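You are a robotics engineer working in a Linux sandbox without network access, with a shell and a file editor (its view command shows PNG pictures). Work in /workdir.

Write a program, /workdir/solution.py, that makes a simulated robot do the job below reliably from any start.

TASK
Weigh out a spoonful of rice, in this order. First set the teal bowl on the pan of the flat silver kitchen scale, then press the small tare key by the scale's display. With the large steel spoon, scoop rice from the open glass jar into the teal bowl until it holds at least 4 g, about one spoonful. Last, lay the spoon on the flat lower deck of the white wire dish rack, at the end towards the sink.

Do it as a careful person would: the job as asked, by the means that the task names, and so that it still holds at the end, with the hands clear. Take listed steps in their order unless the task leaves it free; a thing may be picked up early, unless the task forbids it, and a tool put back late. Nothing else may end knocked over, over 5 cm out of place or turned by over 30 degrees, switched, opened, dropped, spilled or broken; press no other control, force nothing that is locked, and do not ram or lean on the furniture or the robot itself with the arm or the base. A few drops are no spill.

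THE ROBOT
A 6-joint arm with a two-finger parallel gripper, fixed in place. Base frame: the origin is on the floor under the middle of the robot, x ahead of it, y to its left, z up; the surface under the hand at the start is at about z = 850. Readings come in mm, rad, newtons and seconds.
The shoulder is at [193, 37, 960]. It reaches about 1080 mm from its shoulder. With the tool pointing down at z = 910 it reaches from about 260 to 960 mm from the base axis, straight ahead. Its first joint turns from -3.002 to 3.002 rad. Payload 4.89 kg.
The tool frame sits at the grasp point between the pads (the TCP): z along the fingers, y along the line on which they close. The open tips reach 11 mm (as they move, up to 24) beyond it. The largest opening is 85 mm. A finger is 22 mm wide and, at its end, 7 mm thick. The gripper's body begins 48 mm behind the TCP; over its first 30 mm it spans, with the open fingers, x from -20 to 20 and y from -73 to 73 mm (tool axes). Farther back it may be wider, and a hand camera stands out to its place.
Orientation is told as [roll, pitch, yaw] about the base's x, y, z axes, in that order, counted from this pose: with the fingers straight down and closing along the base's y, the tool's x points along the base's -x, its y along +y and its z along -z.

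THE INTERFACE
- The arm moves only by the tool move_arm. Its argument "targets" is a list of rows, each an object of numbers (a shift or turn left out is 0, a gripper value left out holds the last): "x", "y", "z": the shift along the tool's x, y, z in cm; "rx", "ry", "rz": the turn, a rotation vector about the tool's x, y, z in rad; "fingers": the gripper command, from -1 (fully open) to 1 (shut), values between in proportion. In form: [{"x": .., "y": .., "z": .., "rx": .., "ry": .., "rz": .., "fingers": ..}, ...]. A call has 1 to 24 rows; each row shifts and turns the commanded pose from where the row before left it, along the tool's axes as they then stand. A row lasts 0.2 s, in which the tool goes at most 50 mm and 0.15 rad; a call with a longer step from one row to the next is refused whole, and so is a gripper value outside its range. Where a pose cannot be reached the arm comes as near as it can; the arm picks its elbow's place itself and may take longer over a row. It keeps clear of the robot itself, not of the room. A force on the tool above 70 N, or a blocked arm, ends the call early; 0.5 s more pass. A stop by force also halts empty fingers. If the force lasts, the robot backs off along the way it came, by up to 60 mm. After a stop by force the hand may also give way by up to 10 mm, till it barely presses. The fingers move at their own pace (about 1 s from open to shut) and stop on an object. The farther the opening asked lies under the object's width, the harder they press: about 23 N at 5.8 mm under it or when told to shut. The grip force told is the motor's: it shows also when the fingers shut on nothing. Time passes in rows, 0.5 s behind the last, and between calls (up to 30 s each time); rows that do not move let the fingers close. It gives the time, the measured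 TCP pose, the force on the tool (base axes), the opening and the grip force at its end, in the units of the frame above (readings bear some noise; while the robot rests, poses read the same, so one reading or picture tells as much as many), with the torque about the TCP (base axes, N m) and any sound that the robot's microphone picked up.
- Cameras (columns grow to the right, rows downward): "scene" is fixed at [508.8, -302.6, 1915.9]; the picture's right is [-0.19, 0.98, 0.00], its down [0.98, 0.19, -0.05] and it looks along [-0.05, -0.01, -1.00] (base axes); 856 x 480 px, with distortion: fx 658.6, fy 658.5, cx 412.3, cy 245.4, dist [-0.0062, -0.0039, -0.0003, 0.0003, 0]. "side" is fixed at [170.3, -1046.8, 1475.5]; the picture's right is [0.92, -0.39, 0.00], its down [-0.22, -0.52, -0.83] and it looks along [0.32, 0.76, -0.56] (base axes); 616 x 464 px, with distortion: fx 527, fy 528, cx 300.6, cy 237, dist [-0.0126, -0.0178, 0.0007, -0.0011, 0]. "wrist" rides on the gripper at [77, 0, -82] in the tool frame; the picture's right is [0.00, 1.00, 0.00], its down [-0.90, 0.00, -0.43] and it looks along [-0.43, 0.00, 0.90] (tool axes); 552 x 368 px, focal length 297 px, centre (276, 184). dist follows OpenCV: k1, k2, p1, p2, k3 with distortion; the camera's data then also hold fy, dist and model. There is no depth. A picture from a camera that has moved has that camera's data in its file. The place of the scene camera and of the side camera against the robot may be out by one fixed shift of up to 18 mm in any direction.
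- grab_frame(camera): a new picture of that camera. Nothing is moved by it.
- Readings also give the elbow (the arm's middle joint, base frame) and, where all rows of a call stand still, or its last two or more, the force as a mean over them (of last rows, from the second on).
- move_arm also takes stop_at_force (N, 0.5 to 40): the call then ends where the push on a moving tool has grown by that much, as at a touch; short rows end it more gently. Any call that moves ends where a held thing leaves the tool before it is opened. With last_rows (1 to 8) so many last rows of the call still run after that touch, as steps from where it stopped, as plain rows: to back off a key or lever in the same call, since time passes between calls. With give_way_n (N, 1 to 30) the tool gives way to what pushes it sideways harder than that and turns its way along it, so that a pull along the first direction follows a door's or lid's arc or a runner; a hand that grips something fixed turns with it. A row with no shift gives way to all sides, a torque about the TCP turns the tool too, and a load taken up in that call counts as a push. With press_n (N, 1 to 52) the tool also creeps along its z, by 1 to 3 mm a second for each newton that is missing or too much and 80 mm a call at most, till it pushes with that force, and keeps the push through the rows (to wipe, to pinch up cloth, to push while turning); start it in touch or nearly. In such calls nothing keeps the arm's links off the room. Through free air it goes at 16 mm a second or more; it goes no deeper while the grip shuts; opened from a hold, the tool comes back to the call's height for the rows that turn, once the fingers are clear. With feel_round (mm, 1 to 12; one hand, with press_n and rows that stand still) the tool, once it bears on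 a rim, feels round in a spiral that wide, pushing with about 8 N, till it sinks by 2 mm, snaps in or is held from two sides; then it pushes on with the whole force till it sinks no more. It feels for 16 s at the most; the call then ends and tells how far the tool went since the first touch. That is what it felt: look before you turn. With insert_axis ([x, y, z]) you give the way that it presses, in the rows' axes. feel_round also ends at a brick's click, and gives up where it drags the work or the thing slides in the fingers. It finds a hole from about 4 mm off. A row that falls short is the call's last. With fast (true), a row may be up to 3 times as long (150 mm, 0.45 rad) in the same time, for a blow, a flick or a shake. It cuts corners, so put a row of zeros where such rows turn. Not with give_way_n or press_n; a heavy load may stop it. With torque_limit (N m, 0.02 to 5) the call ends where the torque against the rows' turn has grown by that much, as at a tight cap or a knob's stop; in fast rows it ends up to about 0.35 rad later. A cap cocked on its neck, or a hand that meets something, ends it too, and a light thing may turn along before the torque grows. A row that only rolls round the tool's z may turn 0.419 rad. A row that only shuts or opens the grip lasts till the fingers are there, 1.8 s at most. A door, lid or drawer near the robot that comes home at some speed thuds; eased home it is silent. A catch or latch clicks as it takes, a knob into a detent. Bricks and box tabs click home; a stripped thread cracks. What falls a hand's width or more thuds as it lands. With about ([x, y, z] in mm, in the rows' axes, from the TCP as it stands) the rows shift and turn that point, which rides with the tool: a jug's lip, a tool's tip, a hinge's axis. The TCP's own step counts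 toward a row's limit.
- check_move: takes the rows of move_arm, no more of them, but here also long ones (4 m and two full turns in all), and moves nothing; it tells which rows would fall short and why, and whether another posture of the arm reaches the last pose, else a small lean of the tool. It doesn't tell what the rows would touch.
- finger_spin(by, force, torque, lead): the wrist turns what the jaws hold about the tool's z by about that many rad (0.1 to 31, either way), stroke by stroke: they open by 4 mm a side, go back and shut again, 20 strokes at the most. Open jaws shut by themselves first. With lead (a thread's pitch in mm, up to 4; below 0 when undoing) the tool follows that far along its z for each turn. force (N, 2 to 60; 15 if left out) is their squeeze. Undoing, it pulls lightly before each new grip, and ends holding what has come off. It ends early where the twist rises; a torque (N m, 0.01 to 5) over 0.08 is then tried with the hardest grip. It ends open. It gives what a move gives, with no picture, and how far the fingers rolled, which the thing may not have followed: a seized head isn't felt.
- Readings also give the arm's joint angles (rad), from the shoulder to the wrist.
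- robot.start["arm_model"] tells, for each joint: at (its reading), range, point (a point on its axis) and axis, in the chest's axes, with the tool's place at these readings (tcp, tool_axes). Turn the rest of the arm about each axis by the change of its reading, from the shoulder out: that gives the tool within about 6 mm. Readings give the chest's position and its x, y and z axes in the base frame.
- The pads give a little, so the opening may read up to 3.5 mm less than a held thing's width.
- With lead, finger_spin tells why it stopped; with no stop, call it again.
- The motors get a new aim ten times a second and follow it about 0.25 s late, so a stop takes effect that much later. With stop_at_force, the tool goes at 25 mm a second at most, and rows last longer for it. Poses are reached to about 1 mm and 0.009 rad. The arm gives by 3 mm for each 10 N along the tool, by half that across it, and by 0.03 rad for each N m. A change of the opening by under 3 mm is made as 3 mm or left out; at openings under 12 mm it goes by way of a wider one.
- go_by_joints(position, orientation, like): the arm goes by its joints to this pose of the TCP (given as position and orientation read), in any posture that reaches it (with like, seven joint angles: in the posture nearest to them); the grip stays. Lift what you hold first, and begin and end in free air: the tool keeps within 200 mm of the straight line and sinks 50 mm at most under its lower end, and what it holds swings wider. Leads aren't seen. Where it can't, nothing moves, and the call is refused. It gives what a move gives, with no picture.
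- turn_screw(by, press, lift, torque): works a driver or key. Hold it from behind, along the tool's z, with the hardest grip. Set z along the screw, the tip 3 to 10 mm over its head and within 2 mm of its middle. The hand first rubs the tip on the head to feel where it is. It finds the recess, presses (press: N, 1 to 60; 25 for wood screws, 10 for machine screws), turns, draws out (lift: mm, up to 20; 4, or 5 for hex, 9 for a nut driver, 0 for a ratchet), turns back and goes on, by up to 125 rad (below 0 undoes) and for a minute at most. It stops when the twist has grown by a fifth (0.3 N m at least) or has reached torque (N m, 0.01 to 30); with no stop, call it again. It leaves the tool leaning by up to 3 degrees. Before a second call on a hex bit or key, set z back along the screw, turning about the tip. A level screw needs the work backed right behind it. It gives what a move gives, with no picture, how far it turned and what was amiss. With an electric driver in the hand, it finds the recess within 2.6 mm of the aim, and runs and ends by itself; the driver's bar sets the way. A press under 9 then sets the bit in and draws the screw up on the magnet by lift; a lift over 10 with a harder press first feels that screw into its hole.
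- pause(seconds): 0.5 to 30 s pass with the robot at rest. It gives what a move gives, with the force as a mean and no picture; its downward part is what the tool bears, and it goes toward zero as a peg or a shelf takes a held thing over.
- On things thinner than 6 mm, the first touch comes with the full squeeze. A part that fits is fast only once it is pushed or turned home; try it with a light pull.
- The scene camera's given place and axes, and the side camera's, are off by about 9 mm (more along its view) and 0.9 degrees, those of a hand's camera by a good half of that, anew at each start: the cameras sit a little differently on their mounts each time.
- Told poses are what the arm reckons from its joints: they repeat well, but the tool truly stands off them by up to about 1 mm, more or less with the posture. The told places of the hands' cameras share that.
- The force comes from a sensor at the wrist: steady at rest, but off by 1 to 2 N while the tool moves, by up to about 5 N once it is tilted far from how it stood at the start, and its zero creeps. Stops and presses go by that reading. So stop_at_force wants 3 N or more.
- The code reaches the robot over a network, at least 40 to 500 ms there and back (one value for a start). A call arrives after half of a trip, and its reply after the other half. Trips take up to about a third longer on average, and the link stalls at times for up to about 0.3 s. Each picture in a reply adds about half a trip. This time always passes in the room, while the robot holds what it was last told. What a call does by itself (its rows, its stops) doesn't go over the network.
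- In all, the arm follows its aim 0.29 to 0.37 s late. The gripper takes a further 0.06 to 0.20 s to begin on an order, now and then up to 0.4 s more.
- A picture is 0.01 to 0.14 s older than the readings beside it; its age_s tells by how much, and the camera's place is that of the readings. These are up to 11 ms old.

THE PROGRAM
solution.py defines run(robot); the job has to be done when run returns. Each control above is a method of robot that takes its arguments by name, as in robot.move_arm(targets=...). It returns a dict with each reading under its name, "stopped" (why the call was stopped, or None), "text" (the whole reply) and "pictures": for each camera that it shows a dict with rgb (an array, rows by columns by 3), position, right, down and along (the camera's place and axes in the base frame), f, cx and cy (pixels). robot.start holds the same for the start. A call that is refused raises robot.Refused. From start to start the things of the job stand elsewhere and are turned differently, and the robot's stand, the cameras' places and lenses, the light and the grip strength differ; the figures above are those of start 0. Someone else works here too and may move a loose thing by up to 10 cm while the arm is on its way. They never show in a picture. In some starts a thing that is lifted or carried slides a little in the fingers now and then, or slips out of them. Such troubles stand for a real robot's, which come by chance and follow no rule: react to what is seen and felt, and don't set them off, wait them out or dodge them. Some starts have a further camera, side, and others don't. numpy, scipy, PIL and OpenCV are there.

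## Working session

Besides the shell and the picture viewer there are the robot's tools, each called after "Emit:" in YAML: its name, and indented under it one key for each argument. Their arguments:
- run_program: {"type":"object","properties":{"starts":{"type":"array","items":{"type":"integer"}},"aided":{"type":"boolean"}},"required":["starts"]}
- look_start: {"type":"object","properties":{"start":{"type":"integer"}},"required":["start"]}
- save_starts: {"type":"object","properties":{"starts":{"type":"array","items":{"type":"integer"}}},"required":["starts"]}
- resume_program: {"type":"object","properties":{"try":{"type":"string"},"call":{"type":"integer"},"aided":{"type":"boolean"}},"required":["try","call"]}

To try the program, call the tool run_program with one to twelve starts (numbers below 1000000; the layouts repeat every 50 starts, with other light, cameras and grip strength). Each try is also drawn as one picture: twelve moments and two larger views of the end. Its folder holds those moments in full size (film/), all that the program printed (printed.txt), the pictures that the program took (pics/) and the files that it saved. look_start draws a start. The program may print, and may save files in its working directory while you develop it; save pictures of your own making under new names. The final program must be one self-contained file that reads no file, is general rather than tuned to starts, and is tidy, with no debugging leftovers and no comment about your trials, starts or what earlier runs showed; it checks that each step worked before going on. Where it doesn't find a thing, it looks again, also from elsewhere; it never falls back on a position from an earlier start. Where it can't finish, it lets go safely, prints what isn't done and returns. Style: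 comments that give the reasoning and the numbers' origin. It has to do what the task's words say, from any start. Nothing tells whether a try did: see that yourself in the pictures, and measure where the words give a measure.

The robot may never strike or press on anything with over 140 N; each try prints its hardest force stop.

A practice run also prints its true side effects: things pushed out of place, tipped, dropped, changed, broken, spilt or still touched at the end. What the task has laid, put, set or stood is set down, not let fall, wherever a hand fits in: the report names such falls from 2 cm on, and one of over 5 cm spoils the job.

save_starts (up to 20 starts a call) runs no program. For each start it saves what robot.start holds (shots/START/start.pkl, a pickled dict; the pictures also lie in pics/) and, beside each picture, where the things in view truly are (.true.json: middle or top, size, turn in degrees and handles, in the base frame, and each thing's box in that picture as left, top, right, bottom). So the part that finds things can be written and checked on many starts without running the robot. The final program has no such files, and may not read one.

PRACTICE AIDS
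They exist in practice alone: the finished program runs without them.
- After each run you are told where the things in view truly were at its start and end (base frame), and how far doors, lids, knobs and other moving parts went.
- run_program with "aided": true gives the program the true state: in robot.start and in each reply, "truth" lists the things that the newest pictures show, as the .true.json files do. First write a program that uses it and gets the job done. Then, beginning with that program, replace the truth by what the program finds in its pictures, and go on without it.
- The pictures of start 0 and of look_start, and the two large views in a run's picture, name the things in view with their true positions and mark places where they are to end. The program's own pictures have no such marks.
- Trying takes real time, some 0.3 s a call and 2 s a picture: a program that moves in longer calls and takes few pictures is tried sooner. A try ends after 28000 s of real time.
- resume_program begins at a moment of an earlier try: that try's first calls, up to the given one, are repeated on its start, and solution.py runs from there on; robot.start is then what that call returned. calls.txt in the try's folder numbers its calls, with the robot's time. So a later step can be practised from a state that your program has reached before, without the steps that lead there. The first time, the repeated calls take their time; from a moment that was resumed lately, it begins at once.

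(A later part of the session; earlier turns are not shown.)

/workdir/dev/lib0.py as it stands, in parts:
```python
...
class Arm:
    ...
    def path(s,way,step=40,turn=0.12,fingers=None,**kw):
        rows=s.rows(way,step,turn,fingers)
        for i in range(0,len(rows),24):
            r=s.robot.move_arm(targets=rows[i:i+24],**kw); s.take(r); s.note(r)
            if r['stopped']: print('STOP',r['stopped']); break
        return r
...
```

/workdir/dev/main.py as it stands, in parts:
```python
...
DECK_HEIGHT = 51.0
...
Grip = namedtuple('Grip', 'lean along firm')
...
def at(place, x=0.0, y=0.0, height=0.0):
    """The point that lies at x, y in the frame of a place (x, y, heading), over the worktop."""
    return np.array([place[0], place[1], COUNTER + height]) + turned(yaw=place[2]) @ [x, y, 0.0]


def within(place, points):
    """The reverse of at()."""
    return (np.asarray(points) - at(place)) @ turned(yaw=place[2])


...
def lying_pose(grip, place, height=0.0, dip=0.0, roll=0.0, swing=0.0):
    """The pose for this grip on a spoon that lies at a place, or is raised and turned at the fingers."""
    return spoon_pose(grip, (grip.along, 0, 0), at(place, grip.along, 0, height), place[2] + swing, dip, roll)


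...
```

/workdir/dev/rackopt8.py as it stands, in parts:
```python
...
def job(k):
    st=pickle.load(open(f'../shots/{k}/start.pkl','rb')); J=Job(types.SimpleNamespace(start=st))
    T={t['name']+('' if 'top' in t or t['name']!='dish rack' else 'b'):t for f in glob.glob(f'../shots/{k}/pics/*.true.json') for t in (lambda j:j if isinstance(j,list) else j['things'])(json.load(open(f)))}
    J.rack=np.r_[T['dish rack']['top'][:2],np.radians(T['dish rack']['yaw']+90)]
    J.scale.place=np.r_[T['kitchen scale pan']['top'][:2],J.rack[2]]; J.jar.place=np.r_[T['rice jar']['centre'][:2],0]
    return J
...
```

```bash
cd /workdir/dev; tail -n 22 src/d_job.py; cat src/c_eye.py
```

```text
            elif self.held:
                self.put_bowl(self.bowl_foot(self.bowl.place))
        except (Stuck, self.robot.Refused):
            arm.touch(raised(arm.pose, COUNTER - arm.pose[2]), 4, 5)
            self.held = None
            arm.open_to(30)
        arm.rise()


def run(robot):
    job = Job(robot)
    steps = [('looking round', job.survey), ('setting the bowl on the scale', job.set_bowl),
             ('taring', job.tare), ('scooping the rice', job.fill_bowl),
             ('laying the spoon in the rack', job.rack_spoon)]
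    for done, (_, step) in enumerate(steps):
        try:
            step()
        except (Stuck, robot.Refused) as trouble:
            job.let_go()
            print('Not done: %s (%s).' % (', '.join(name for name, _ in steps[done:]), trouble))
            return
    print('Done.')

# ---------------------------------------------------------------- outlines

# Differences of logarithms don't depend on a camera's gain or colour cast. These weigh the
# logarithms of red, green and blue so that a faint but clear edge comes to about 1.
LIGHT = np.array([1.5, 1.5, 1.5])
WARM = np.array([7.0, 0.0, -7.0])       # wood against steel
GREEN = np.array([-12.0, 24.0, -12.0])  # the display against steel
TEAL = np.array([-7.0, 7.0, 0.0])       # the bowl's rim against wood and white
YELLOW = np.array([-2.0, 9.0, -7.0])    # the jar's ring against wood and rice
ANY = np.zeros(3)                       # steel mirrors whatever is around it


def outline(corners, count, colour):
    """Evenly spread probes on a line through corners (x, y, z). Each holds its place, the line's
    direction, and the colour that grows towards its left (the inside, going anticlockwise)."""
    corners = np.asarray(corners, float)
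    run = np.r_[0, np.cumsum(np.linalg.norm(np.diff(corners, axis=0), axis=1))]
    marks = (np.arange(count) + 0.5) * run[-1] / count
    points, ahead = (np.array([np.interp(m, run, c) for c in corners.T]).T for m in (marks, marks + 0.01))
    return np.c_[points, (ahead - points) / 0.01, np.tile(colour, (count, 1))]


def oval(x, y, z, long, wide, start=0.0, end=2 * np.pi):
    return [(x + long * np.cos(a), y + wide * np.sin(a), z) for a in np.linspace(start, end, 60)]


def oblong(x, y, z, long, wide, corner=0.1):
    corners = [p for k, (i, j) in enumerate(((1, 1), (-1, 1), (-1, -1), (1, -1))) for p in oval(
        x + i * (long - corner), y + j * (wide - corner), z, corner, corner, k * np.pi / 2, (k + 1) * np.pi / 2)]
    return corners + corners[:1]


def colourless(parts):
    return [np.c_[part[:, :6], 0 * part[:, 6:]] for part in parts]


def ring(height, inner, outer, colour):
    return [outline(oval(0, 0, height, r, r), 48, c) for r, c in ((inner, -colour), (outer, colour))]


def wire(start, end, count, radius):
    """Probes on both edges of a level white wire."""
    (x, y, _), (u, v, _) = start, end
    side = radius * np.array([v - y, x - u, 0]) / np.hypot(u - x, v - y)
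    return np.vstack([outline([start + side, end + side], count, 2 * LIGHT),
                      outline([end - side, start - side], count, 2 * LIGHT)])


def spoon_parts(rim, neck):
    """The spoon's bowl and the two sides of its handle, with its rim and neck at these heights."""
    side = np.array([(39, 4.4, neck), (25, 3.1, neck), (-94.7, 7, 3), (-94.7, 0, 3)])
    return [outline(oval(67.2, 0, rim, 28.2, 20.1, -2.9, 2.9), 44, -WARM),
            outline(side, 30, -WARM), outline(side[::-1] * (1, -1, 1), 30, -WARM)]


# The things as they look, part by part; the sizes are those that suit many pictures best.
SCALE = [outline(oblong(-17.6, 0, 16.5, 110.3, 85.5, 20), 60, -WARM),
         outline(oblong(*DISPLAY_AT, 18.6, 12.4, 30), 40, GREEN),
         outline(oval(*KEY_AT, 19, 9, 9), 20, -LIGHT)]
BOWL = ring(57.8, 64.3, 68.5, TEAL)
JAR = ring(132, 34.1, 38.4, YELLOW)
SPOON, SPOON_FACE_DOWN = spoon_parts(rim=7, neck=3), spoon_parts(rim=1, neck=5)
NECK = [outline([(-5, 4.1 * side, 3), (22, 3.2 * side, 3)], 15, ANY) for side in (-1, 1)]
HANDLE_END = outline([(-94, 4, 3), (-94, -4, 3)], 10, ANY)
HANDLE_SCORE = 0.23                     # in front of the rack the handle gets about 0.4, bare wires 0.15
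LID = [outline(oval(0, 0, 15, 38, 38), 48, YELLOW)]
RACK = [np.vstack([wire((x, -200, 51), (x, 95, 51), 4, 2.7) for x in 86.4 - 22.7 * np.arange(9)]),    # deck
        np.vstack([wire((-110, y, 48), (60, y, 48), 10, 2.5) for y in (-0.6, -200.5)]),     # its cross wires
        wire((-139.6, -300, 152), (-139.6, 95, 152), 16, 3.2),                              # the rim's front
        wire((-120, 114.7, 152), (190, 114.7, 152), 24, 3.2)]                               # and its side

# The display's digits, from close-up pictures; a character is 1.45 mm square.
DIGITS = np.float32([[' .+#'.find(ink) for ink in row[1:]] for row in '''\
|   .    |        |   ..   |   ..   |        |        |    .   |        |   ..   |   ..   |
| .###+. |  +##.  | +####. | +####. |   .##+ |.###### | .+###. |+######.| +####. | .###+. |
| ##..#+ | +###.  |.##.+## |.#+.+## |   +##+ |.#+.... | +#+.## |.....##.|.#+..## |.##..#+ |
|.#+  +#.|.+ +#.  |.+.  ##.|.+.  +#.|  .#+#+ |.#+     |.#+  .  |    .#+ |+#+  ##.|.#.  +#.|
|.#.  +#.|   +#.  |    .## |    .#+ |  ++.#+ |.#++++  |+#....  |    +#. |.#+ .#+ |.#.  +#.|
|+#.  +#.|   +#.  |   .+#. |  .##+  | ++ .#+ |.#####+ |+#####+ |   .#+  | .###+. |.#+ .+#.|
|+#.  +#.|   +#.  |  .##+  |  .++#+ |.#. .#+ |...  +#.|+#+  +#.|   ##   |.#+..#+ | +#####.|
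|.#.  +#.|   +#.  | .##.   |     +#.|+#+++#+.|     +#+|.#.  +#.|  .#+   |+#.  +#.|  .. +#.|
|.#+  +# |   +#.  |.##.    |++.  +#.|++++###+|.+.  +#.|.#+  +#.|  +#.   |+#.  +#.| ..  +#.|
| +#++#+ | ..##+..|+##++++.|.##++##.|    .#+ |.#+++#+ | +#++## |  +#.   |.#+..##.|.##++#+ |
|  +##+  |.+#####+|+######.| .+##+. |    .#+ | .+##+. |  +##+. |  ++.   | .+##+. | .+##+  |
|        |        |        |        |        |        |        |        |        |        |'''.split('\n')
]).reshape(12, 10, 9)[..., :8].swapaxes(0, 1)


# ---------------------------------------------------------------- seeing

class View:
    """A picture of the wrist camera."""

    def __init__(self, picture, opening, mount):
        self.rgb, self.opening = picture['rgb'], opening
        self.lens = np.array([(picture['f'], 0, picture['cx']), (0, picture['f'], picture['cy']), (0, 0, 1)])
        self.told = np.array(picture['position']), np.array([picture[k] for k in ('right', 'down', 'along')]).T
        self.remount(mount)

    def remount(self, mount):
        """Correct the camera's told place by a shift and a turn along its own axes."""
        self.position = self.told[0] + self.told[1] @ mount[:3]
        self.axes = self.told[1] @ Rotation.from_rotvec(mount[3:]).as_matrix()
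        tool_axes = self.told[1] @ CAMERA_AXES.T
        self.tool = self.told[0] - tool_axes @ CAMERA_AT, tool_axes
        self.blurred = {}
        hidden = np.zeros(self.rgb.shape[:2], np.uint8)
        half = self.opening / 2
        for side in (-1, 1):            # each finger, and the links behind it
            for ends in ([(12, half - 1, half + 9, 26 - half / 4), (14, half - 1, half + 18, -30)],
                         [(20, half + 2, half + 27, -18 - half / 4), (22, half / 2, 78, -55)]):
                corners = [(i * x, side * y, z) for x, *ys, z in ends for y in ys for i in (-1, 1)]
                pixels = self.pixels(self.tool[0] + corners @ tool_axes.T)
                cv2.fillConvexPoly(hidden, cv2.convexHull(pixels.round().astype(np.int32)), 1)
        self.hidden = hidden > 0

    def without_floor(self, rack):
        """The same picture with all beyond the worktop's edge hidden."""
        inwards = np.cross(at(rack, COUNTER_EDGE) - self.position, towards(rack[2] + np.pi / 2))
        a, b, c = inwards @ self.axes @ np.linalg.inv(self.lens)
        rows, columns = np.indices(self.hidden.shape)
        view = copy.copy(self)
        view.hidden, view.blurred = self.hidden | (a * columns + b * rows + c < 0), {}
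        return view

    def pixels(self, points):
        rays = (points - self.position) @ self.axes @ self.lens.T
        return rays[..., :2] / rays[..., 2:]

    def colours(self, blur):
        """The logarithms of the colours, NaN where the hand hides the view."""
        if blur not in self.blurred:
            self.blurred[blur] = cv2.GaussianBlur(np.log(self.rgb.astype(np.float32) + 8), (0, 0), blur)
            self.blurred[blur][self.hidden] = np.nan
        return self.blurred[blur]

    def votes(self, shape, trials, blur, plane):
        """How well each probe of a shape meets its edge, from -1 to 1, for each trial. A trial is
        a place (x, y, heading) in a plane (origin, axes), a height and a slope along the shape."""
        x, y, heading, lift, slope = np.float32(trials).T[..., None]
        cos, sin = np.cos(heading), np.sin(heading)
        matrix = np.float32(self.lens @ self.axes.T @ np.c_[plane[1], plane[0] - self.position])

        def seen(points, whole):
            a, b, c = np.float32(points).T
            spot = cos * a - sin * b + whole * x, sin * a + cos * b + whole * y, c + slope * a + whole * lift
            return np.array([m[0] * spot[0] + m[1] * spot[1] + m[2] * spot[2] + whole * m[3] for m in matrix])

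        rays, along = seen(shape[:, :3], 1), seen(shape[:, 3:6], 0)
        middle = rays[:2] / np.maximum(rays[2], 1)
        along = along[:2] - middle * along[2]
        along *= 1.5 * blur / (np.hypot(*along) + 1e-6)
        across = np.array([along[1], -along[0]])

        def change(way):
            ahead, behind = (cv2.remap(self.colours(blur), *(middle + s * way), cv2.INTER_LINEAR,
                                       borderValue=(np.nan,) * 3) for s in (1, -1))
            return ahead - behind

        if shape[:, 6:].any():
            return bounded(np.einsum('tpc,pc->tp', change(across), np.float32(shape[:, 6:])))
        # With no colour given any edge will do, but not a speckle that changes along it as well.
        edge, speckle = (np.linalg.norm(change(way) @ np.float32([2 * LIGHT, WARM]).T, axis=2)
                         for way in (across, along))
        return (edge - speckle) / (1 + edge + speckle)


def bounded(step):
    return step / (1 + np.abs(step))


WORKTOP = COUNTER * UP, np.eye(3)


def grid(*values):
    """Trials with all combinations of these values; those left out are 0."""
    columns = np.meshgrid(*map(np.float32, values + (0,) * (5 - len(values))), indexing='ij')
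    return np.stack(columns, axis=-1).reshape(-1, 5)


def around(middle, reach, step):
    return middle + np.arange(-reach, reach + step / 2, step)


def fit(views, parts, trials, steps, blur, plane=WORKTOP, doubts=(0, 0, 0, 0, 0)):
    """The trial that suits the pictures best, refined; its mean vote and that of its weakest part."""
    shape = np.vstack(parts)

    def score(trials, blur, probes=shape, share=0.6):
        """Probes out of sight count against a trial only once less than a share is in sight."""
        scores = []
        for first in range(0, len(trials), 2000):
            votes = np.hstack([view.votes(probes, trials[first:first + 2000], blur, plane) for view in views])
            seen = np.isfinite(votes)
            scores.append(np.sum(votes, axis=1, where=seen) / np.maximum(seen.sum(axis=1), share * seen.shape[1]))
        return np.concatenate(scores) - np.square(trials) @ doubts

    if len(trials) > 20000:
        trials = trials[np.argsort(-score(trials, blur, shape[::7]))[:20000]]
    best = trials[np.argsort(-score(trials, blur))[:30]]
    random = np.random.default_rng(0)
    for k in range(14):                 # each of the best climbs by ever smaller steps
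        cloud = best[:, None] + 0.6 * 0.85 ** k * np.multiply(steps, random.normal(size=(len(best), 16, 5)))
        cloud[:, 0] = best
        scores = score(cloud.reshape(-1, 5), blur if k < 4 else 1.0).reshape(len(best), -1)
        best = cloud[np.arange(len(best)), scores.argmax(axis=1)]
    best = best[scores.max(axis=1).argmax()]
    ways = np.diag(steps)[np.nonzero(steps)]
    best += minimize(lambda shift: -score([best + shift @ ways], 1.0)[0], np.zeros(len(ways)), method='Nelder-Mead',
                     options={'initial_simplex': 0.2 * np.eye(len(ways) + 1, len(ways)), 'xatol': 0.01}).x @ ways
    return best, score([best], 1.0)[0], min(score([best], 1.0, part, 0.4)[0] for part in parts)


def calibrated(views):
    """The camera's true seat: the shift and turn that make the rays to the same speck of wood,
    tile or rice from different views meet."""
    specks = []
    for view in views:
        grey = cv2.createCLAHE(3, (6, 4)).apply(cv2.cvtColor(view.rgb, cv2.COLOR_RGB2GRAY))
        free = cv2.erode(np.uint8(~view.hidden), np.ones((31, 31), np.uint8))
        points, looks = cv2.SIFT_create(contrastThreshold=0.02).detectAndCompute(grey, free)
        rays = np.array([(*point.pt, 1) for point in points]) @ np.linalg.inv(view.lens).T
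        specks.append((rays / np.linalg.norm(rays, axis=1)[:, None], looks))
    pairs = [(i, j, specks[i][0][m.queryIdx], specks[j][0][m.trainIdx])
             for i, j in itertools.combinations(range(len(views)), 2)
             for m, runner_up in cv2.BFMatcher().knnMatch(specks[i][1], specks[j][1], k=2)
             if m.distance < 0.8 * runner_up.distance]
    first, second, rays_first, rays_second = map(np.array, zip(*pairs))
    places, axes = (np.array(told) for told in zip(*(view.told for view in views)))

    def misses(mount):
        """By how many pixels the rays of each pair miss each other, and if they meet in the room."""
        true_axes, true_places = axes @ Rotation.from_rotvec(mount[3:]).as_matrix(), places + axes @ mount[:3]
        a = np.einsum('nij,nj->ni', true_axes[first], rays_first)
        b = np.einsum('nij,nj->ni', true_axes[second], rays_second)
        normal, base = np.cross(a, b), true_places[second] - true_places[first]
        square = np.sum(normal ** 2, axis=1)
        depths = np.array([np.sum(np.cross(base, ray) * normal, axis=1) / square for ray in (b, a)])
        miss = np.sum(base * normal, axis=1) / np.sqrt(square) / np.hypot(*depths) * views[0].lens[0, 0]
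        return miss, np.all((100 < depths) & (depths < 2000), axis=0) & (square > 0.003)

    mount = np.zeros(6)
    miss, sound = misses(mount)
    sound &= np.abs(miss) < 12
    usual = np.repeat([10, 0.015], 3)   # about twice the errors that the description gives
    for tolerance in (3, 1, 0.4):
        mount = least_squares(lambda m: np.r_[misses(m)[0][sound], 0.3 * m / usual], mount,
                              loss='cauchy', f_scale=tolerance, x_scale=usual).x
    if np.sum(np.abs(misses(mount)[0][sound]) < 1) < 60:
        raise Stuck('the pictures have too little in common')
    return mount


class Thing:
    """Something loose on the worktop, and the place (x, y, heading) where it was last seen.
    The least score lies between those of the thing itself and of anything else in the room."""

    def __init__(self, name, parts, least_score, turns=False, juts=False, heights=(0.0,)):
        self.name, self.parts, self.least_score = name, parts, least_score
        self.turns, self.juts, self.heights = turns, juts, heights
        self.place = None

    def spot(self, view, rack=None, reach=np.inf, slack=0.0):
        """Find it within some reach of its last place. Slack lets its height be a little off."""
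        if self.juts:                   # over the worktop's edge, steel hardly shows against the grey tiles
            view = view.without_floor(rack)
        blur = 2.5 if self.turns else 1.5
        rows, columns = view.hidden.shape
        pixels = grid(np.arange(-40, columns + 40, 1.7 * blur), np.arange(-40, rows + 40, 1.7 * blur), 1)[:, :3]
        rays = pixels @ np.linalg.inv(view.lens).T @ view.axes.T
        rays = rays[rays[:, 2] < -0.3]
        trials = []
        for height in self.heights:
            depths = (COUNTER + height + self.parts[0][0, 2] - view.position[2]) / rays[:, 2:]
            spots = view.position + depths * rays
            if self.place is not None:
                spots = spots[np.hypot(*(spots[:, :2] - self.place[:2]).T) < reach]
            if rack is not None and not height:     # door handles and the rack's feet look like spoons
                x, y, _ = within(rack, spots).T
                spots = spots[(x > COUNTER_EDGE - 10) & ((x < -170) | (np.abs(y + 100) > 240))]
            trials.append(np.c_[spots[:, :2], np.tile((0, height, 0), (len(spots), 1))])
        trials = np.float32(np.vstack(trials))
        if not len(trials):
            return False
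        if self.turns:
            trials = (trials[:, None] + grid(0, 0, np.arange(64) * np.pi / 32)).reshape(-1, 5)
        step = 1.7 * blur * np.median(depths) / view.lens[0, 0]
        found, mean, weakest = fit([view], self.parts, trials, (step, step, 0.08 * self.turns, slack, 0), blur)
        # Just where it was before, less will do: a part may be out of sight, or mirror the wood around it.
        unmoved = self.place is not None and apart(found, self.place) < 5
        if (1.7 * mean if unmoved else weakest) < self.least_score:
            return False
        self.place = np.array(found[:3], float)
        return True


def find_in_hand(view, grip):
    """The grip as it is now, or None: the spoon may slide out a little, and pivot between the pads.
    In plain view its weakest part scores 0.2 and more."""
    tcp, tool_axes = view.tool
    origin, axes = (tool_axes @ part for part in seat_of(grip))
    if grip == RACK_GRIP:               # the spoon's bowl is out of the picture, unless it has swung down
        score = fit([view], NECK, grid(0, around(0, 2, 0.2)), (0, 0.2, 0, 0, 0), 1.5, (tcp + origin, axes))[1]
        return grip if score > HANDLE_SCORE else None
    # Going back along the smooth handle, the first edge is its end; later ones lie behind it.
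    slides = np.arange(14, -4, -0.25)
    votes = view.votes(HANDLE_END, grid(slides), 1.0, (tcp + origin, axes)).mean(axis=1)
    peaks = (votes[:-1] > 0.25) & (votes[:-1] > votes[1:])
    along = grip.along - (slides[peaks.argmax()] if peaks.any() else 0)
    on_edge = turned(roll=np.pi / 2)    # this makes the pads' plane that of the trials
    parts = [np.c_[(part[:, :3] - (along, 0, 0)) @ on_edge, part[:, 3:6] @ on_edge, part[:, 6:]]
             for part in colourless([SPOON[0], np.vstack(SPOON[1:])])]
    trials = grid(0, 0, around(0, 0.4, 0.004), (-1, 0, 1))
    found, _, score = fit([view], parts, trials, (0, 0, 0.004, 0.5, 0.005), 1.5,
                          (tcp + origin + grip.along * axes[:, 0], axes @ on_edge), doubts=(0, 0, 0.2, 0.005, 50))
    return grip._replace(lean=grip.lean - float(found[2]), along=along) if score > 0.15 else None


def face_down(view, place):
    """Seen from the side, the spoon's rim stands over the line of its handle, or lies under it."""
    trials = grid(around(place[0], 12, 1.5), around(place[1], 12, 1.5), around(place[2], 0.12, 0.02))
    up, down = (fit([view], parts, trials, (1, 1, 0.02, 0, 0), 1.5)[1] for parts in (SPOON, SPOON_FACE_DOWN))
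    return down > max(up, 0.3)


def handle_on_deck(view, place):
    """Whether the spoon's handle lies on the rack's deck near a place."""
    trials = grid(around(0, 15, 5), around(0, 15, 0.7), around(0, 0.2, 0.01))
    deck = at(place, height=DECK_HEIGHT), turned(yaw=place[2])
    return fit([view], colourless(SPOON[1:]), trials, (3, 1, 0.01, 0, 0), 1.5, deck)[1] > HANDLE_SCORE


def read_display(view, scale):
    """The grams shown, or None. The text is centred: digits 11.6 mm apart, then ' g', as wide as
    1.6 digits. Three digits are set 5 % smaller. A digit matches by about 0.9, or 0.8 with a stray
    grain on it; with a wrong count of digits the match is 0.5."""
    trials = grid(around(scale[0], 8, 1), around(scale[1], 8, 1), scale[2])
    scale = fit([view], SCALE[1:], trials, (1, 1, 0.005, 0, 0), 1.5)[0]
    patterns = [cv2.resize(digit, None, fx=3, fy=3, interpolation=cv2.INTER_CUBIC) for digit in DIGITS]
    rows, columns = np.mgrid[-20:20, -15:15] * 1.45 / 3 + 0.24          # with some play all round
    for count, size in ((3, 0.95), (2, 1.0), (1, 1.0)):
        likeness = []
        for k in range(count):
            up, right = 2 - rows, columns + 11.6 * (k + 0.5 - (count + 1.6) / 2)
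            cell = at(scale, *DISPLAY_AT, 18.6) + size * np.dstack([up, -right, 0 * up]) @ turned(yaw=scale[2]).T
            ink = -np.float32(cv2.remap(view.rgb[..., 1], np.float32(view.pixels(cell)), None, cv2.INTER_CUBIC))
            likeness.append([cv2.matchTemplate(ink, pattern, cv2.TM_CCOEFF_NORMED).max() for pattern in patterns])
        if np.max(likeness, axis=1).min() > 0.77:
            return int(''.join(map(str, np.argmax(likeness, axis=1))))
    return None
```

```bash
cd /workdir/dev; cat rackopt9.py; echo ------; cat exp_30.py | tail -n 60; echo -----; cat wrap.py; ls; sed -n 125,170p ../runs/038_start30/calls.txt 2>/dev/null || ls ../runs | tail -30
```

```text
import rackopt8
from rackopt8 import *
rackopt8.LIM=99
Js=sorted((job(k) for k in range(20)),key=lambda J:within(J.rack,J.arm.shoulder)[1])
print([within(J.rack,J.arm.shoulder)[:2].round().tolist() for J in Js])
S=np.array([20,20,.2,.1])
for J in Js[0],Js[3],Js[10],Js[-1]:
    o=[]
    for roll in (0,0.1,0.2):
        r=min((minimize(lambda q:-room(J,q*S,roll),p/S,method='Nelder-Mead',options=dict(maxfev=400,initial_simplex=p/S+.5*np.eye(5,4))) for p in ([-55,24,-.77,.25],[-70,10,-.5,.1],[-40,40,-1,.25])),key=lambda r:r.fun)
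        o.append('%.1f: %d %s'%(roll,-r.fun,(r.x*S).round(2).tolist()))
    print(within(J.rack,J.arm.shoulder)[:2].round(),*o,sep=' | ')
J=Js[10]
for p in ([-55,24,-.77,.25],):
    x,y,h,lean=p; g=Grip(lean,-64.,True); fing=np.r_[at(J.rack,x,y)[:2],J.rack[2]+h]; place=np.r_[at(fing,64)[:2],fing[2]]
    for z in (0,40,80):
        b=J.arm.balls(raised(lying_pose(g,place,DECK_HEIGHT+14,dip=0.1),z),20); P=within(J.rack,b[:,:3])[:,None]
        d=np.linalg.norm(np.maximum(0,np.maximum(FURNITURE[...,0]-P,P-FURNITURE[...,1])),axis=2)-b[:,3:]
        print(z,[(int(d[:,k].min()),int(d[:,k].argmin())) for k in range(4)],len(b))
------
import sys; sys.path.insert(0,'/workdir/dev')
import harness,pickle,os
from main import *
def go(robot):
    st=pickle.load(open('/workdir/shots/30/start.pkl','rb'))
    robot.start=dict(robot.start,arm_model=st['arm_model']); robot.start.setdefault('chest position',st['chest position'])
    arm=Arm(robot); rack=np.array([596,-603,np.radians(-45)])
    def say(w):
        s=robot.truth['spoon']; print(w,within(rack,arm.pose[:3])[2].round(1),within(rack,s['centre']).round(1),round(s['yaw']+45),s['tilt'],arm.reply['wrist_force'][2],end=' | ')
    up=2+os.urandom(1)[0]/255
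    arm.move(raised(arm.pose,up)); say('up %.1f'%up)
    arm.open_to(24); say('open'); arm.rise(60); say('rise')
def run(robot): harness.go(robot,go)
-----
import sys; sys.path.insert(0,'/workdir/dev')
import main,harness
def run(robot): harness.go(robot,main.run)
X.pkl
__pycache__
audit.log
audit.py
audit2.py
audit_034.pkl
calib.py
cam.py
dims.py
dims2.py
ds.py
e1.py
e2.py
e3.py
e4.py
e5.py
edge.py
edit.py
ev.py
ev1.pkl
ev2.pkl
evh.py
evs.py
exp_30.py
exp_deep.py
exp_kick.py
exp_piv.py
exp_rel.py
exp_scoop.py
fake.py
fin.py
geo.py
harness.py
inh.py
inh2.py
inhd
keys.py
kf.py
layouts.py
lib0.py
lip.py
ll.py
m1.png
m2.png
m3.png
main.py
main_019.py
main_026.py
main_027.py
main_034.py
main_036.py
main_037.py
main_038.py
mk.sh
mkdig.py
mkinh.py
mont.py
o1.txt
o2.txt
orth.py
ovl.py
pm.py
rackopt.py
rackopt2.py
rackopt3.py
rackopt4.py
rackopt5.py
rackopt6.py
rackopt7.py
rackopt8.py
rackopt9.py
rel.py
replay.py
res.py
rk.py
sc.py
self.npy
show.py
sol_aided.py
sol_rehearse.py
src
strips.py
t_bowls.py
t_edge.py
t_fore.py
t_fore2.py
t_grain.py
t_kick.py
t_lean.py
t_lip.py
t_neck.py
t_ovl.py
t_rack.py
t_rackchk.py
t_rackpics.py
t_rel.py
t_rel2.py
t_seat.py
t_self.py
t_slips.py
t_turn.py
t_unm.py
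up.py
wrap.py
wrap_rack.py
125 245.0 s move_arm
126 245.1 s grab_frame
127 250.6 s move_arm
128 252.1 s move_arm
129 254.7 s move_arm
130 254.7 s grab_frame
131 260.6 s move_arm
132 266.1 s move_arm
133 271.7 s move_arm
134 273.8 s move_arm
135 275.2 s move_arm
136 276.7 s move_arm
137 276.8 s grab_frame
138 278.7 s move_arm
139 280.1 s move_arm
140 280.1 s grab_frame
141 281.6 s move_arm
142 283.5 s move_arm
143 283.6 s grab_frame
144 286.8 s move_arm
145 288.4 s move_arm
146 289.7 s move_arm
147 291.5 s move_arm
148 293.8 s move_arm
149 293.9 s grab_frame
150 298.2 s move_arm
151 298.2 s grab_frame
152 299.6 s move_arm
153 305.2 s move_arm
154 307.5 s move_arm
155 308.9 s move_arm
156 310.4 s move_arm
157 310.5 s grab_frame
158 312.4 s move_arm
```

```bash
cd /workdir/dev; cat rackopt8.py; cat harness.py; cat rackopt7.py | head -40; ls ../runs | tail -20; ls ../runs/038_start30 ../runs/038_start30/film
```

```text
import sys,pickle,glob,json,types,numpy as np
from main import *
def job(k):
    st=pickle.load(open(f'../shots/{k}/start.pkl','rb')); J=Job(types.SimpleNamespace(start=st))
    T={t['name']+('' if 'top' in t or t['name']!='dish rack' else 'b'):t for f in glob.glob(f'../shots/{k}/pics/*.true.json') for t in (lambda j:j if isinstance(j,list) else j['things'])(json.load(open(f)))}
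    J.rack=np.r_[T['dish rack']['top'][:2],np.radians(T['dish rack']['yaw']+90)]
    J.scale.place=np.r_[T['kitchen scale pan']['top'][:2],J.rack[2]]; J.jar.place=np.r_[T['rice jar']['centre'][:2],0]
    return J
def room(J,p,roll):
    x,y,h,lean=p; g=Grip(lean,-64.,True)
    fing=np.r_[at(J.rack,x,y)[:2],J.rack[2]+h]; place=np.r_[at(fing,64)[:2],fing[2]]
    down=lying_pose(g,place,DECK_HEIGHT+14+12*abs(roll),dip=0.1,roll=roll)
    ends=within(J.rack,[at(place,a,b) for a,b in((-95,0),(95,0),(67,20),(67,-20))])
    fit_=min(66-ends[:,0].max(),ends[:,0].min()+115,115-ends[:,1].max(),ends[:,1].min()+LIM)
    return min(J.room([raised(down,z) for z in(0,40,80)],20),fit_+8)
if __name__=='__main__':
  J=job(30); R=np.random.default_rng(0); print(within(J.rack,J.arm.shoulder).round())
  for LIM in (95,170):
    for roll in (0,0.12,0.25):
        P=R.uniform([-90,-60,-3.1,-.5],[40,80,3.1,.8],(1500,4)); s=np.array([room(J,p,roll) for p in P]); out=[]
        for p in P[np.argsort(-s)[:5]]:
            r=minimize(lambda q:-room(J,q*[20,20,.2,.1],roll),p/[20,20,.2,.1],method='Nelder-Mead',options=dict(maxfev=250)); out.append((round(-r.fun),(r.x*[20,20,.2,.1]).round(2).tolist()))
        print(LIM,roll,sorted(out)[::-1][:3])
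"""Development wrapper: logs every call with the truth and the pictures."""
import pickle,cv2,numpy as np,inspect,time,traceback
class Spy:
    def __init__(s,robot):
        s.r=robot; s.start=robot.start; s.Refused=robot.Refused; s.log=[]; s.truth={}; s.clicked=False; s.n=0
        s.rec('start',{},robot.start)
    def rec(s,name,kw,r):
        for t in r.get('truth') or []: s.truth[t['name']+(' body' if t['name']=='dish rack' and 'top' not in t else '')]=t
        if r.get('heard') and 'click' in str(r['heard']): s.clicked=True
        tag='/'.join(f.function for f in inspect.stack()[::-1] if f.filename.endswith(('main.py','solution.py','main_019.py','exp_deep.py')) and f.function not in('run','<listcomp>','<lambda>'))
        e={k:v for k,v in r.items() if k not in('pictures','truth','text','arm_model')}
        e.update(n=s.n,name=name,tag=tag,truth={k:v for k,v in s.truth.items() if k in('bowl','spoon','rice jar','kitchen scale pan','dish rack','dish rack body','lid','kitchen scale tare button')},fresh=[t['name'] for t in r.get('truth') or []],rows=len(kw.get('targets',())),opt={k:v for k,v in kw.items() if k!='targets'})
        c=(r.get('pictures') or {}).get('wrist')
        if c is not None and name!='move_arm': e['cam']=dict({k:v for k,v in c.items() if k!='rgb'},png=cv2.imencode('.png',c['rgb'])[1].tobytes())
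        s.log.append(e); s.n+=1
        if r.get('heard') and 'click' not in str(r['heard']): print('HEARD',r['heard'],tag,e['n'])
        if r.get('stopped') and 'stop_at_force' not in kw: print('STOP',e['n'],tag,str(r['stopped'])[:150])
        for k in r:
            if 'leant' in k or 'out of reach' in k: print('NOTE',e['n'],tag,k,str(r[k])[-60:])
    def __getattr__(s,name):
        def f(**kw):
            r=getattr(s.r,name)(**kw); s.rec(name,kw,r); return r
        return f
    def save(s): pickle.dump(s.log,open('log.pkl','wb'))
def go(robot,run):
    s=Spy(robot); t=time.time()
    try: run(s)
    except Exception: print(traceback.format_exc()[-900:])
    s.save(); print('calls',s.n,'pics',sum('cam' in e for e in s.log),'t',s.log[-1].get('time_s'),'real',round(time.time()-t))
def load(f):
    L=pickle.load(open(f,'rb'))
    for e in L:
        if 'cam' in e: e['cam']['rgb']=cv2.imdecode(np.frombuffer(e['cam'].pop('png'),np.uint8),1)
    return L
import rackopt5
from rackopt5 import *
rackopt5.DECK_HEIGHT=55
for lean in (0.0,0.1,0.2):
  print('lean',lean)
  for J in [Js[k] for k in (5,7,3,0,8)]:
    out=[]
    for roll in (0.3,0.4,0.5):
        O=[((x,y,a),rooms(J,(x,y,a,lean,0.13,roll))) for x in (6,3,0,-3,-6,-9) for y in (6,3,0,-3,-6) for a in (-1.1,-1.0)]
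        p,r=max(O,key=lambda o:min(o[1][:3])); out.append(f'{roll} {p} {np.round(r)}')
    print(*out,sep=' | ')
038_start31
038_start32
038_start33
038_start34
038_start35
038_start36
038_start37
038_start38
038_start39
040_start30
040_start33
041_start30
042_start30
043_start30
044_start19
044_start30
044_start58
045_start30
046_start30
047_start30
../runs/038_start30:
calls.txt
film
film.png
pics
printed.txt
solution.py

../runs/038_start30/film:
00_0s.png
01_21s.png
02_40s.png
03_63s.png
04_82s.png
05_101s.png
06_119s.png
07_145s.png
08_177s.png
09_221s.png
10_266s.png
11_312s.png
```

View /workdir/runs/038_start30/film.png

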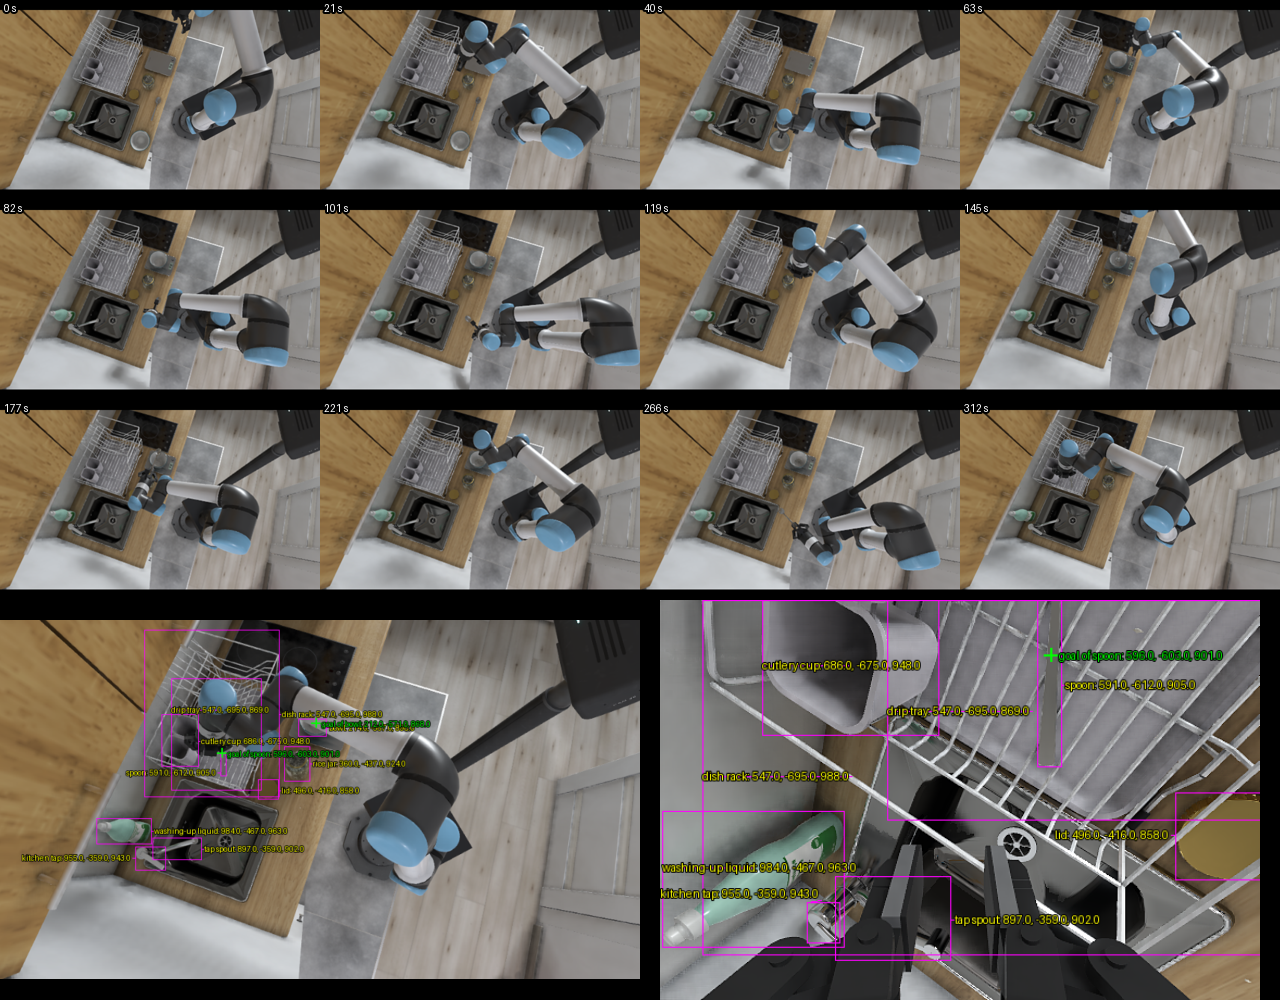

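View /workdir/start0/pics/000_scene.png

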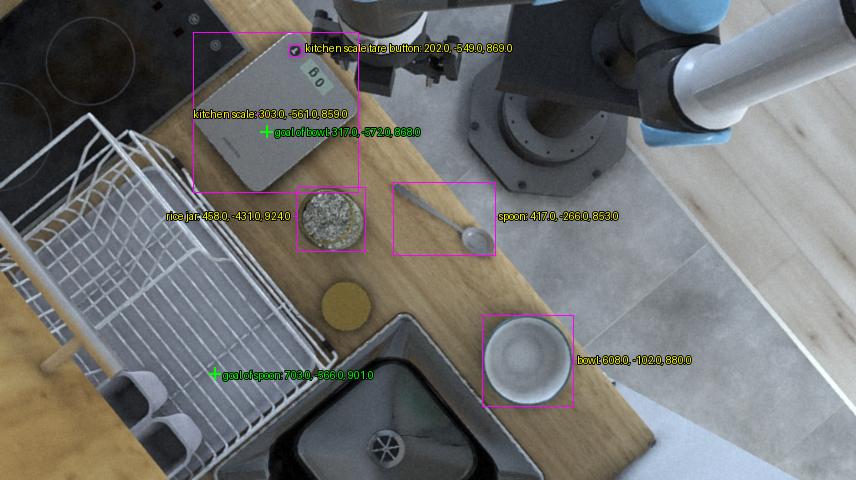

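```bash
cd /workdir/dev; python3 -c "
import cv2,glob,numpy as np
a=cv2.imread('../start0/pics/000_side.png'); 
fs=sorted(glob.glob('../runs/038_start30/pics/*wrist.png')); print(len(fs),fs[:10])
b=[cv2.imread(f) for f in fs[6:8]]+[cv2.imread(fs[-2]),cv2.imread(fs[-1])]
top=np.hstack(b[:2]); bot=np.hstack(b[2:]); 
a=cv2.resize(a,(int(616*736/464),736))
cv2.imwrite('m1.png',np.hstack([a,np.vstack([top,bot])]))
"
```

```text
44 ['../runs/038_start30/pics/000_wrist.png', '../runs/038_start30/pics/003_wrist.png', '../runs/038_start30/pics/006_wrist.png', '../runs/038_start30/pics/008_wrist.png', '../runs/038_start30/pics/011_wrist.png', '../runs/038_start30/pics/013_wrist.png', '../runs/038_start30/pics/016_wrist.png', '../runs/038_start30/pics/018_wrist.png', '../runs/038_start30/pics/021_wrist.png', '../runs/038_start30/pics/024_wrist.png']
```

View /workdir/dev/m1.png

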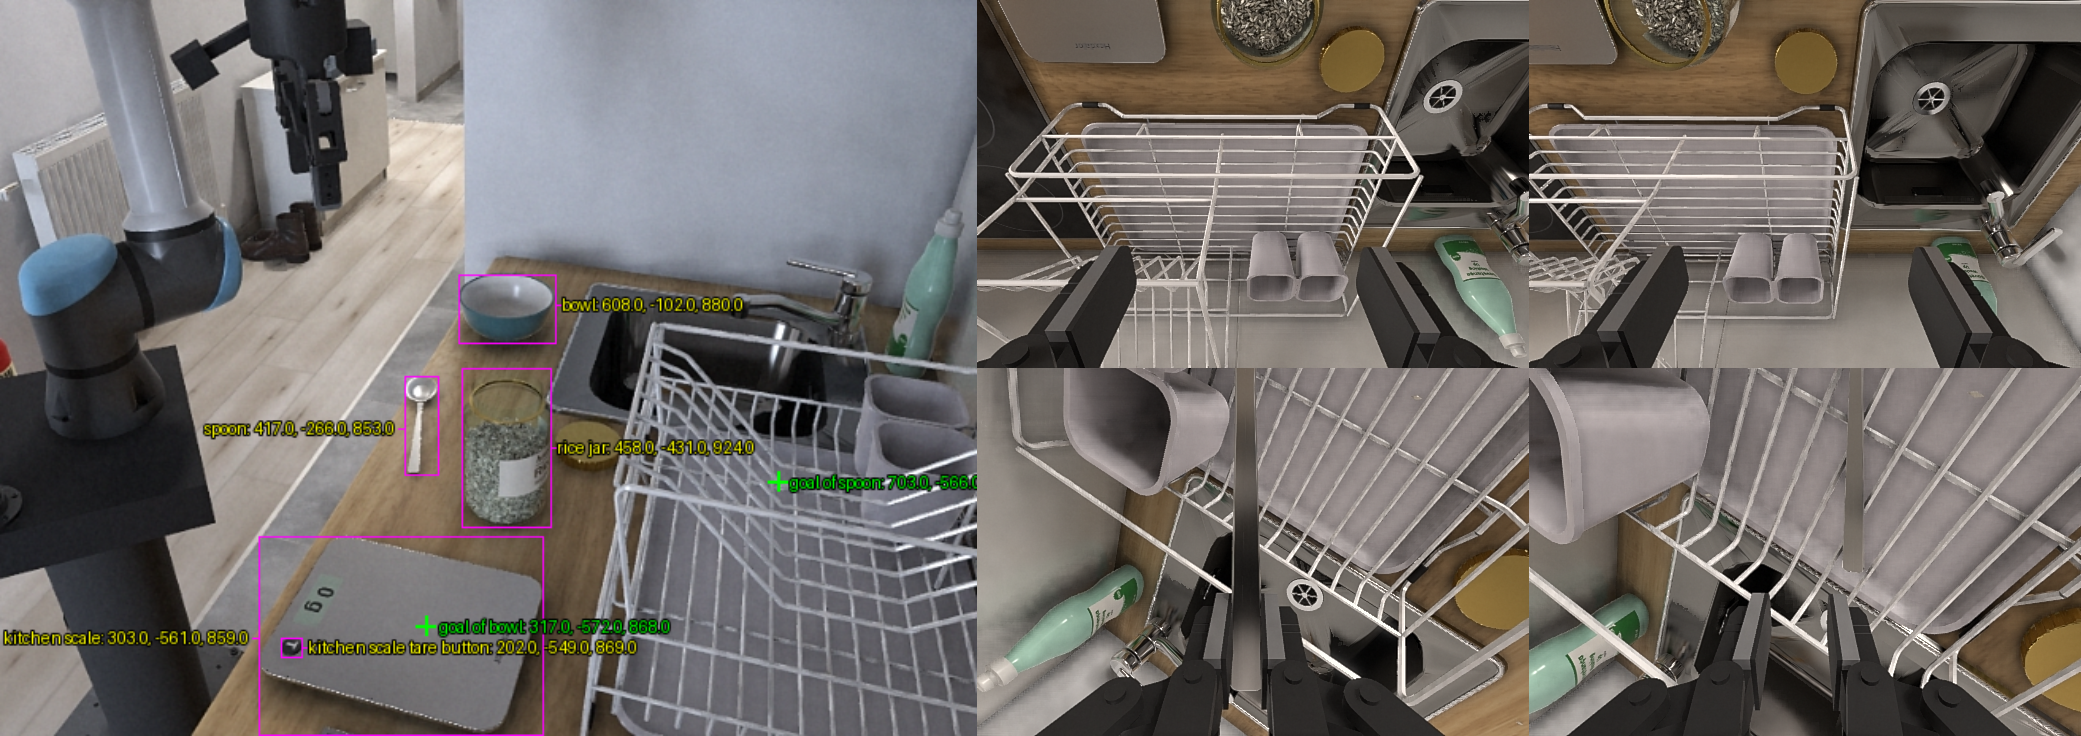

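```bash
cd /workdir/dev; cat > rackopt10.py <<'E'
from rackopt8 import *
import glob,os
ks=sorted(int(os.path.basename(d)) for d in glob.glob('../shots/*') if os.path.basename(d).isdigit())
Js=[]
for k in ks:
    try: Js.append(job(k))
    except Exception as e: pass
Js.sort(key=lambda J:within(J.rack,J.arm.shoulder)[1])
def setup(J,p,roll):
    x,y,h,lean=p; g=Grip(lean,-64.,True); place=np.r_[at(J.rack,x,y)[:2],J.rack[2]+h]
    return place,lying_pose(g,place,DECK_HEIGHT+14+12*abs(roll),dip=0.1,roll=roll)
def room(J,p,roll,LIM,op=22):
    place,down=setup(J,p,roll)
    ends=within(J.rack,[at(place,a,b) for a,b in((-95,0),(95,0),(67,20),(67,-20))])
    fit_=min(66-ends[:,0].max()+3,ends[:,0].min()+115+15,95-ends[:,1].max()+15,ends[:,1].min()+LIM+15)
    return min(J.room([down],op),fit_)
if __name__=='__main__':
    print(len(Js),[within(J.rack,J.arm.shoulder)[:2].round().tolist() for J in (Js[0],Js[1],Js[2],Js[-1])])
    S=np.array([20,20,.2,.1]); use=[Js[0],Js[1],Js[-1]]
    for LIM in (95,110,130,150):
      for roll in (0,0.1,0.2):
        r=min((minimize(lambda q:-min(room(J,q*S,roll,LIM) for J in use),p/S,method='Nelder-Mead',options=dict(maxfev=300,initial_simplex=p/S+.5*np.eye(5,4))) for p in ([-10,-20,-.77,.25],[-20,-30,-1.1,.3],[-30,-35,-1.5,.3])),key=lambda r:r.fun)
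        print(LIM,'%.1f: %.1f %s'%(roll,-r.fun,(r.x*S).round(2).tolist()),flush=True)
E
time python3 rackopt10.py
```

```text
22 [[-839.0, -45.0], [-815.0, -39.0], [-825.0, -39.0], [-831.0, 53.0]]
95 0.0: 8.7 [-12.66, -13.55, -0.77, 0.3]
95 0.1: 11.5 [-4.35, -25.25, -0.86, 0.37]
95 0.2: 12.6 [-0.81, -21.49, -0.93, 0.34]
110 0.0: 8.7 [-12.66, -13.55, -0.77, 0.3]
110 0.1: 12.4 [-2.37, -38.04, -0.9, 0.42]
110 0.2: 11.1 [-4.5, -3.58, -0.86, 0.26]
130 0.0: 8.7 [-12.66, -13.55, -0.77, 0.3]
130 0.1: 14.7 [0.22, -49.25, -0.98, 0.5]
130 0.2: 15.1 [2.19, -45.7, -1.03, 0.45]
150 0.0: 8.7 [-12.66, -13.55, -0.77, 0.3]
150 0.1: 14.7 [0.9, -65.25, -1.0, 0.54]
150 0.2: 16.8 [3.3, -59.38, -1.09, 0.53]
real	0m24.475s
user	0m24.427s
sys	0m0.112s
```

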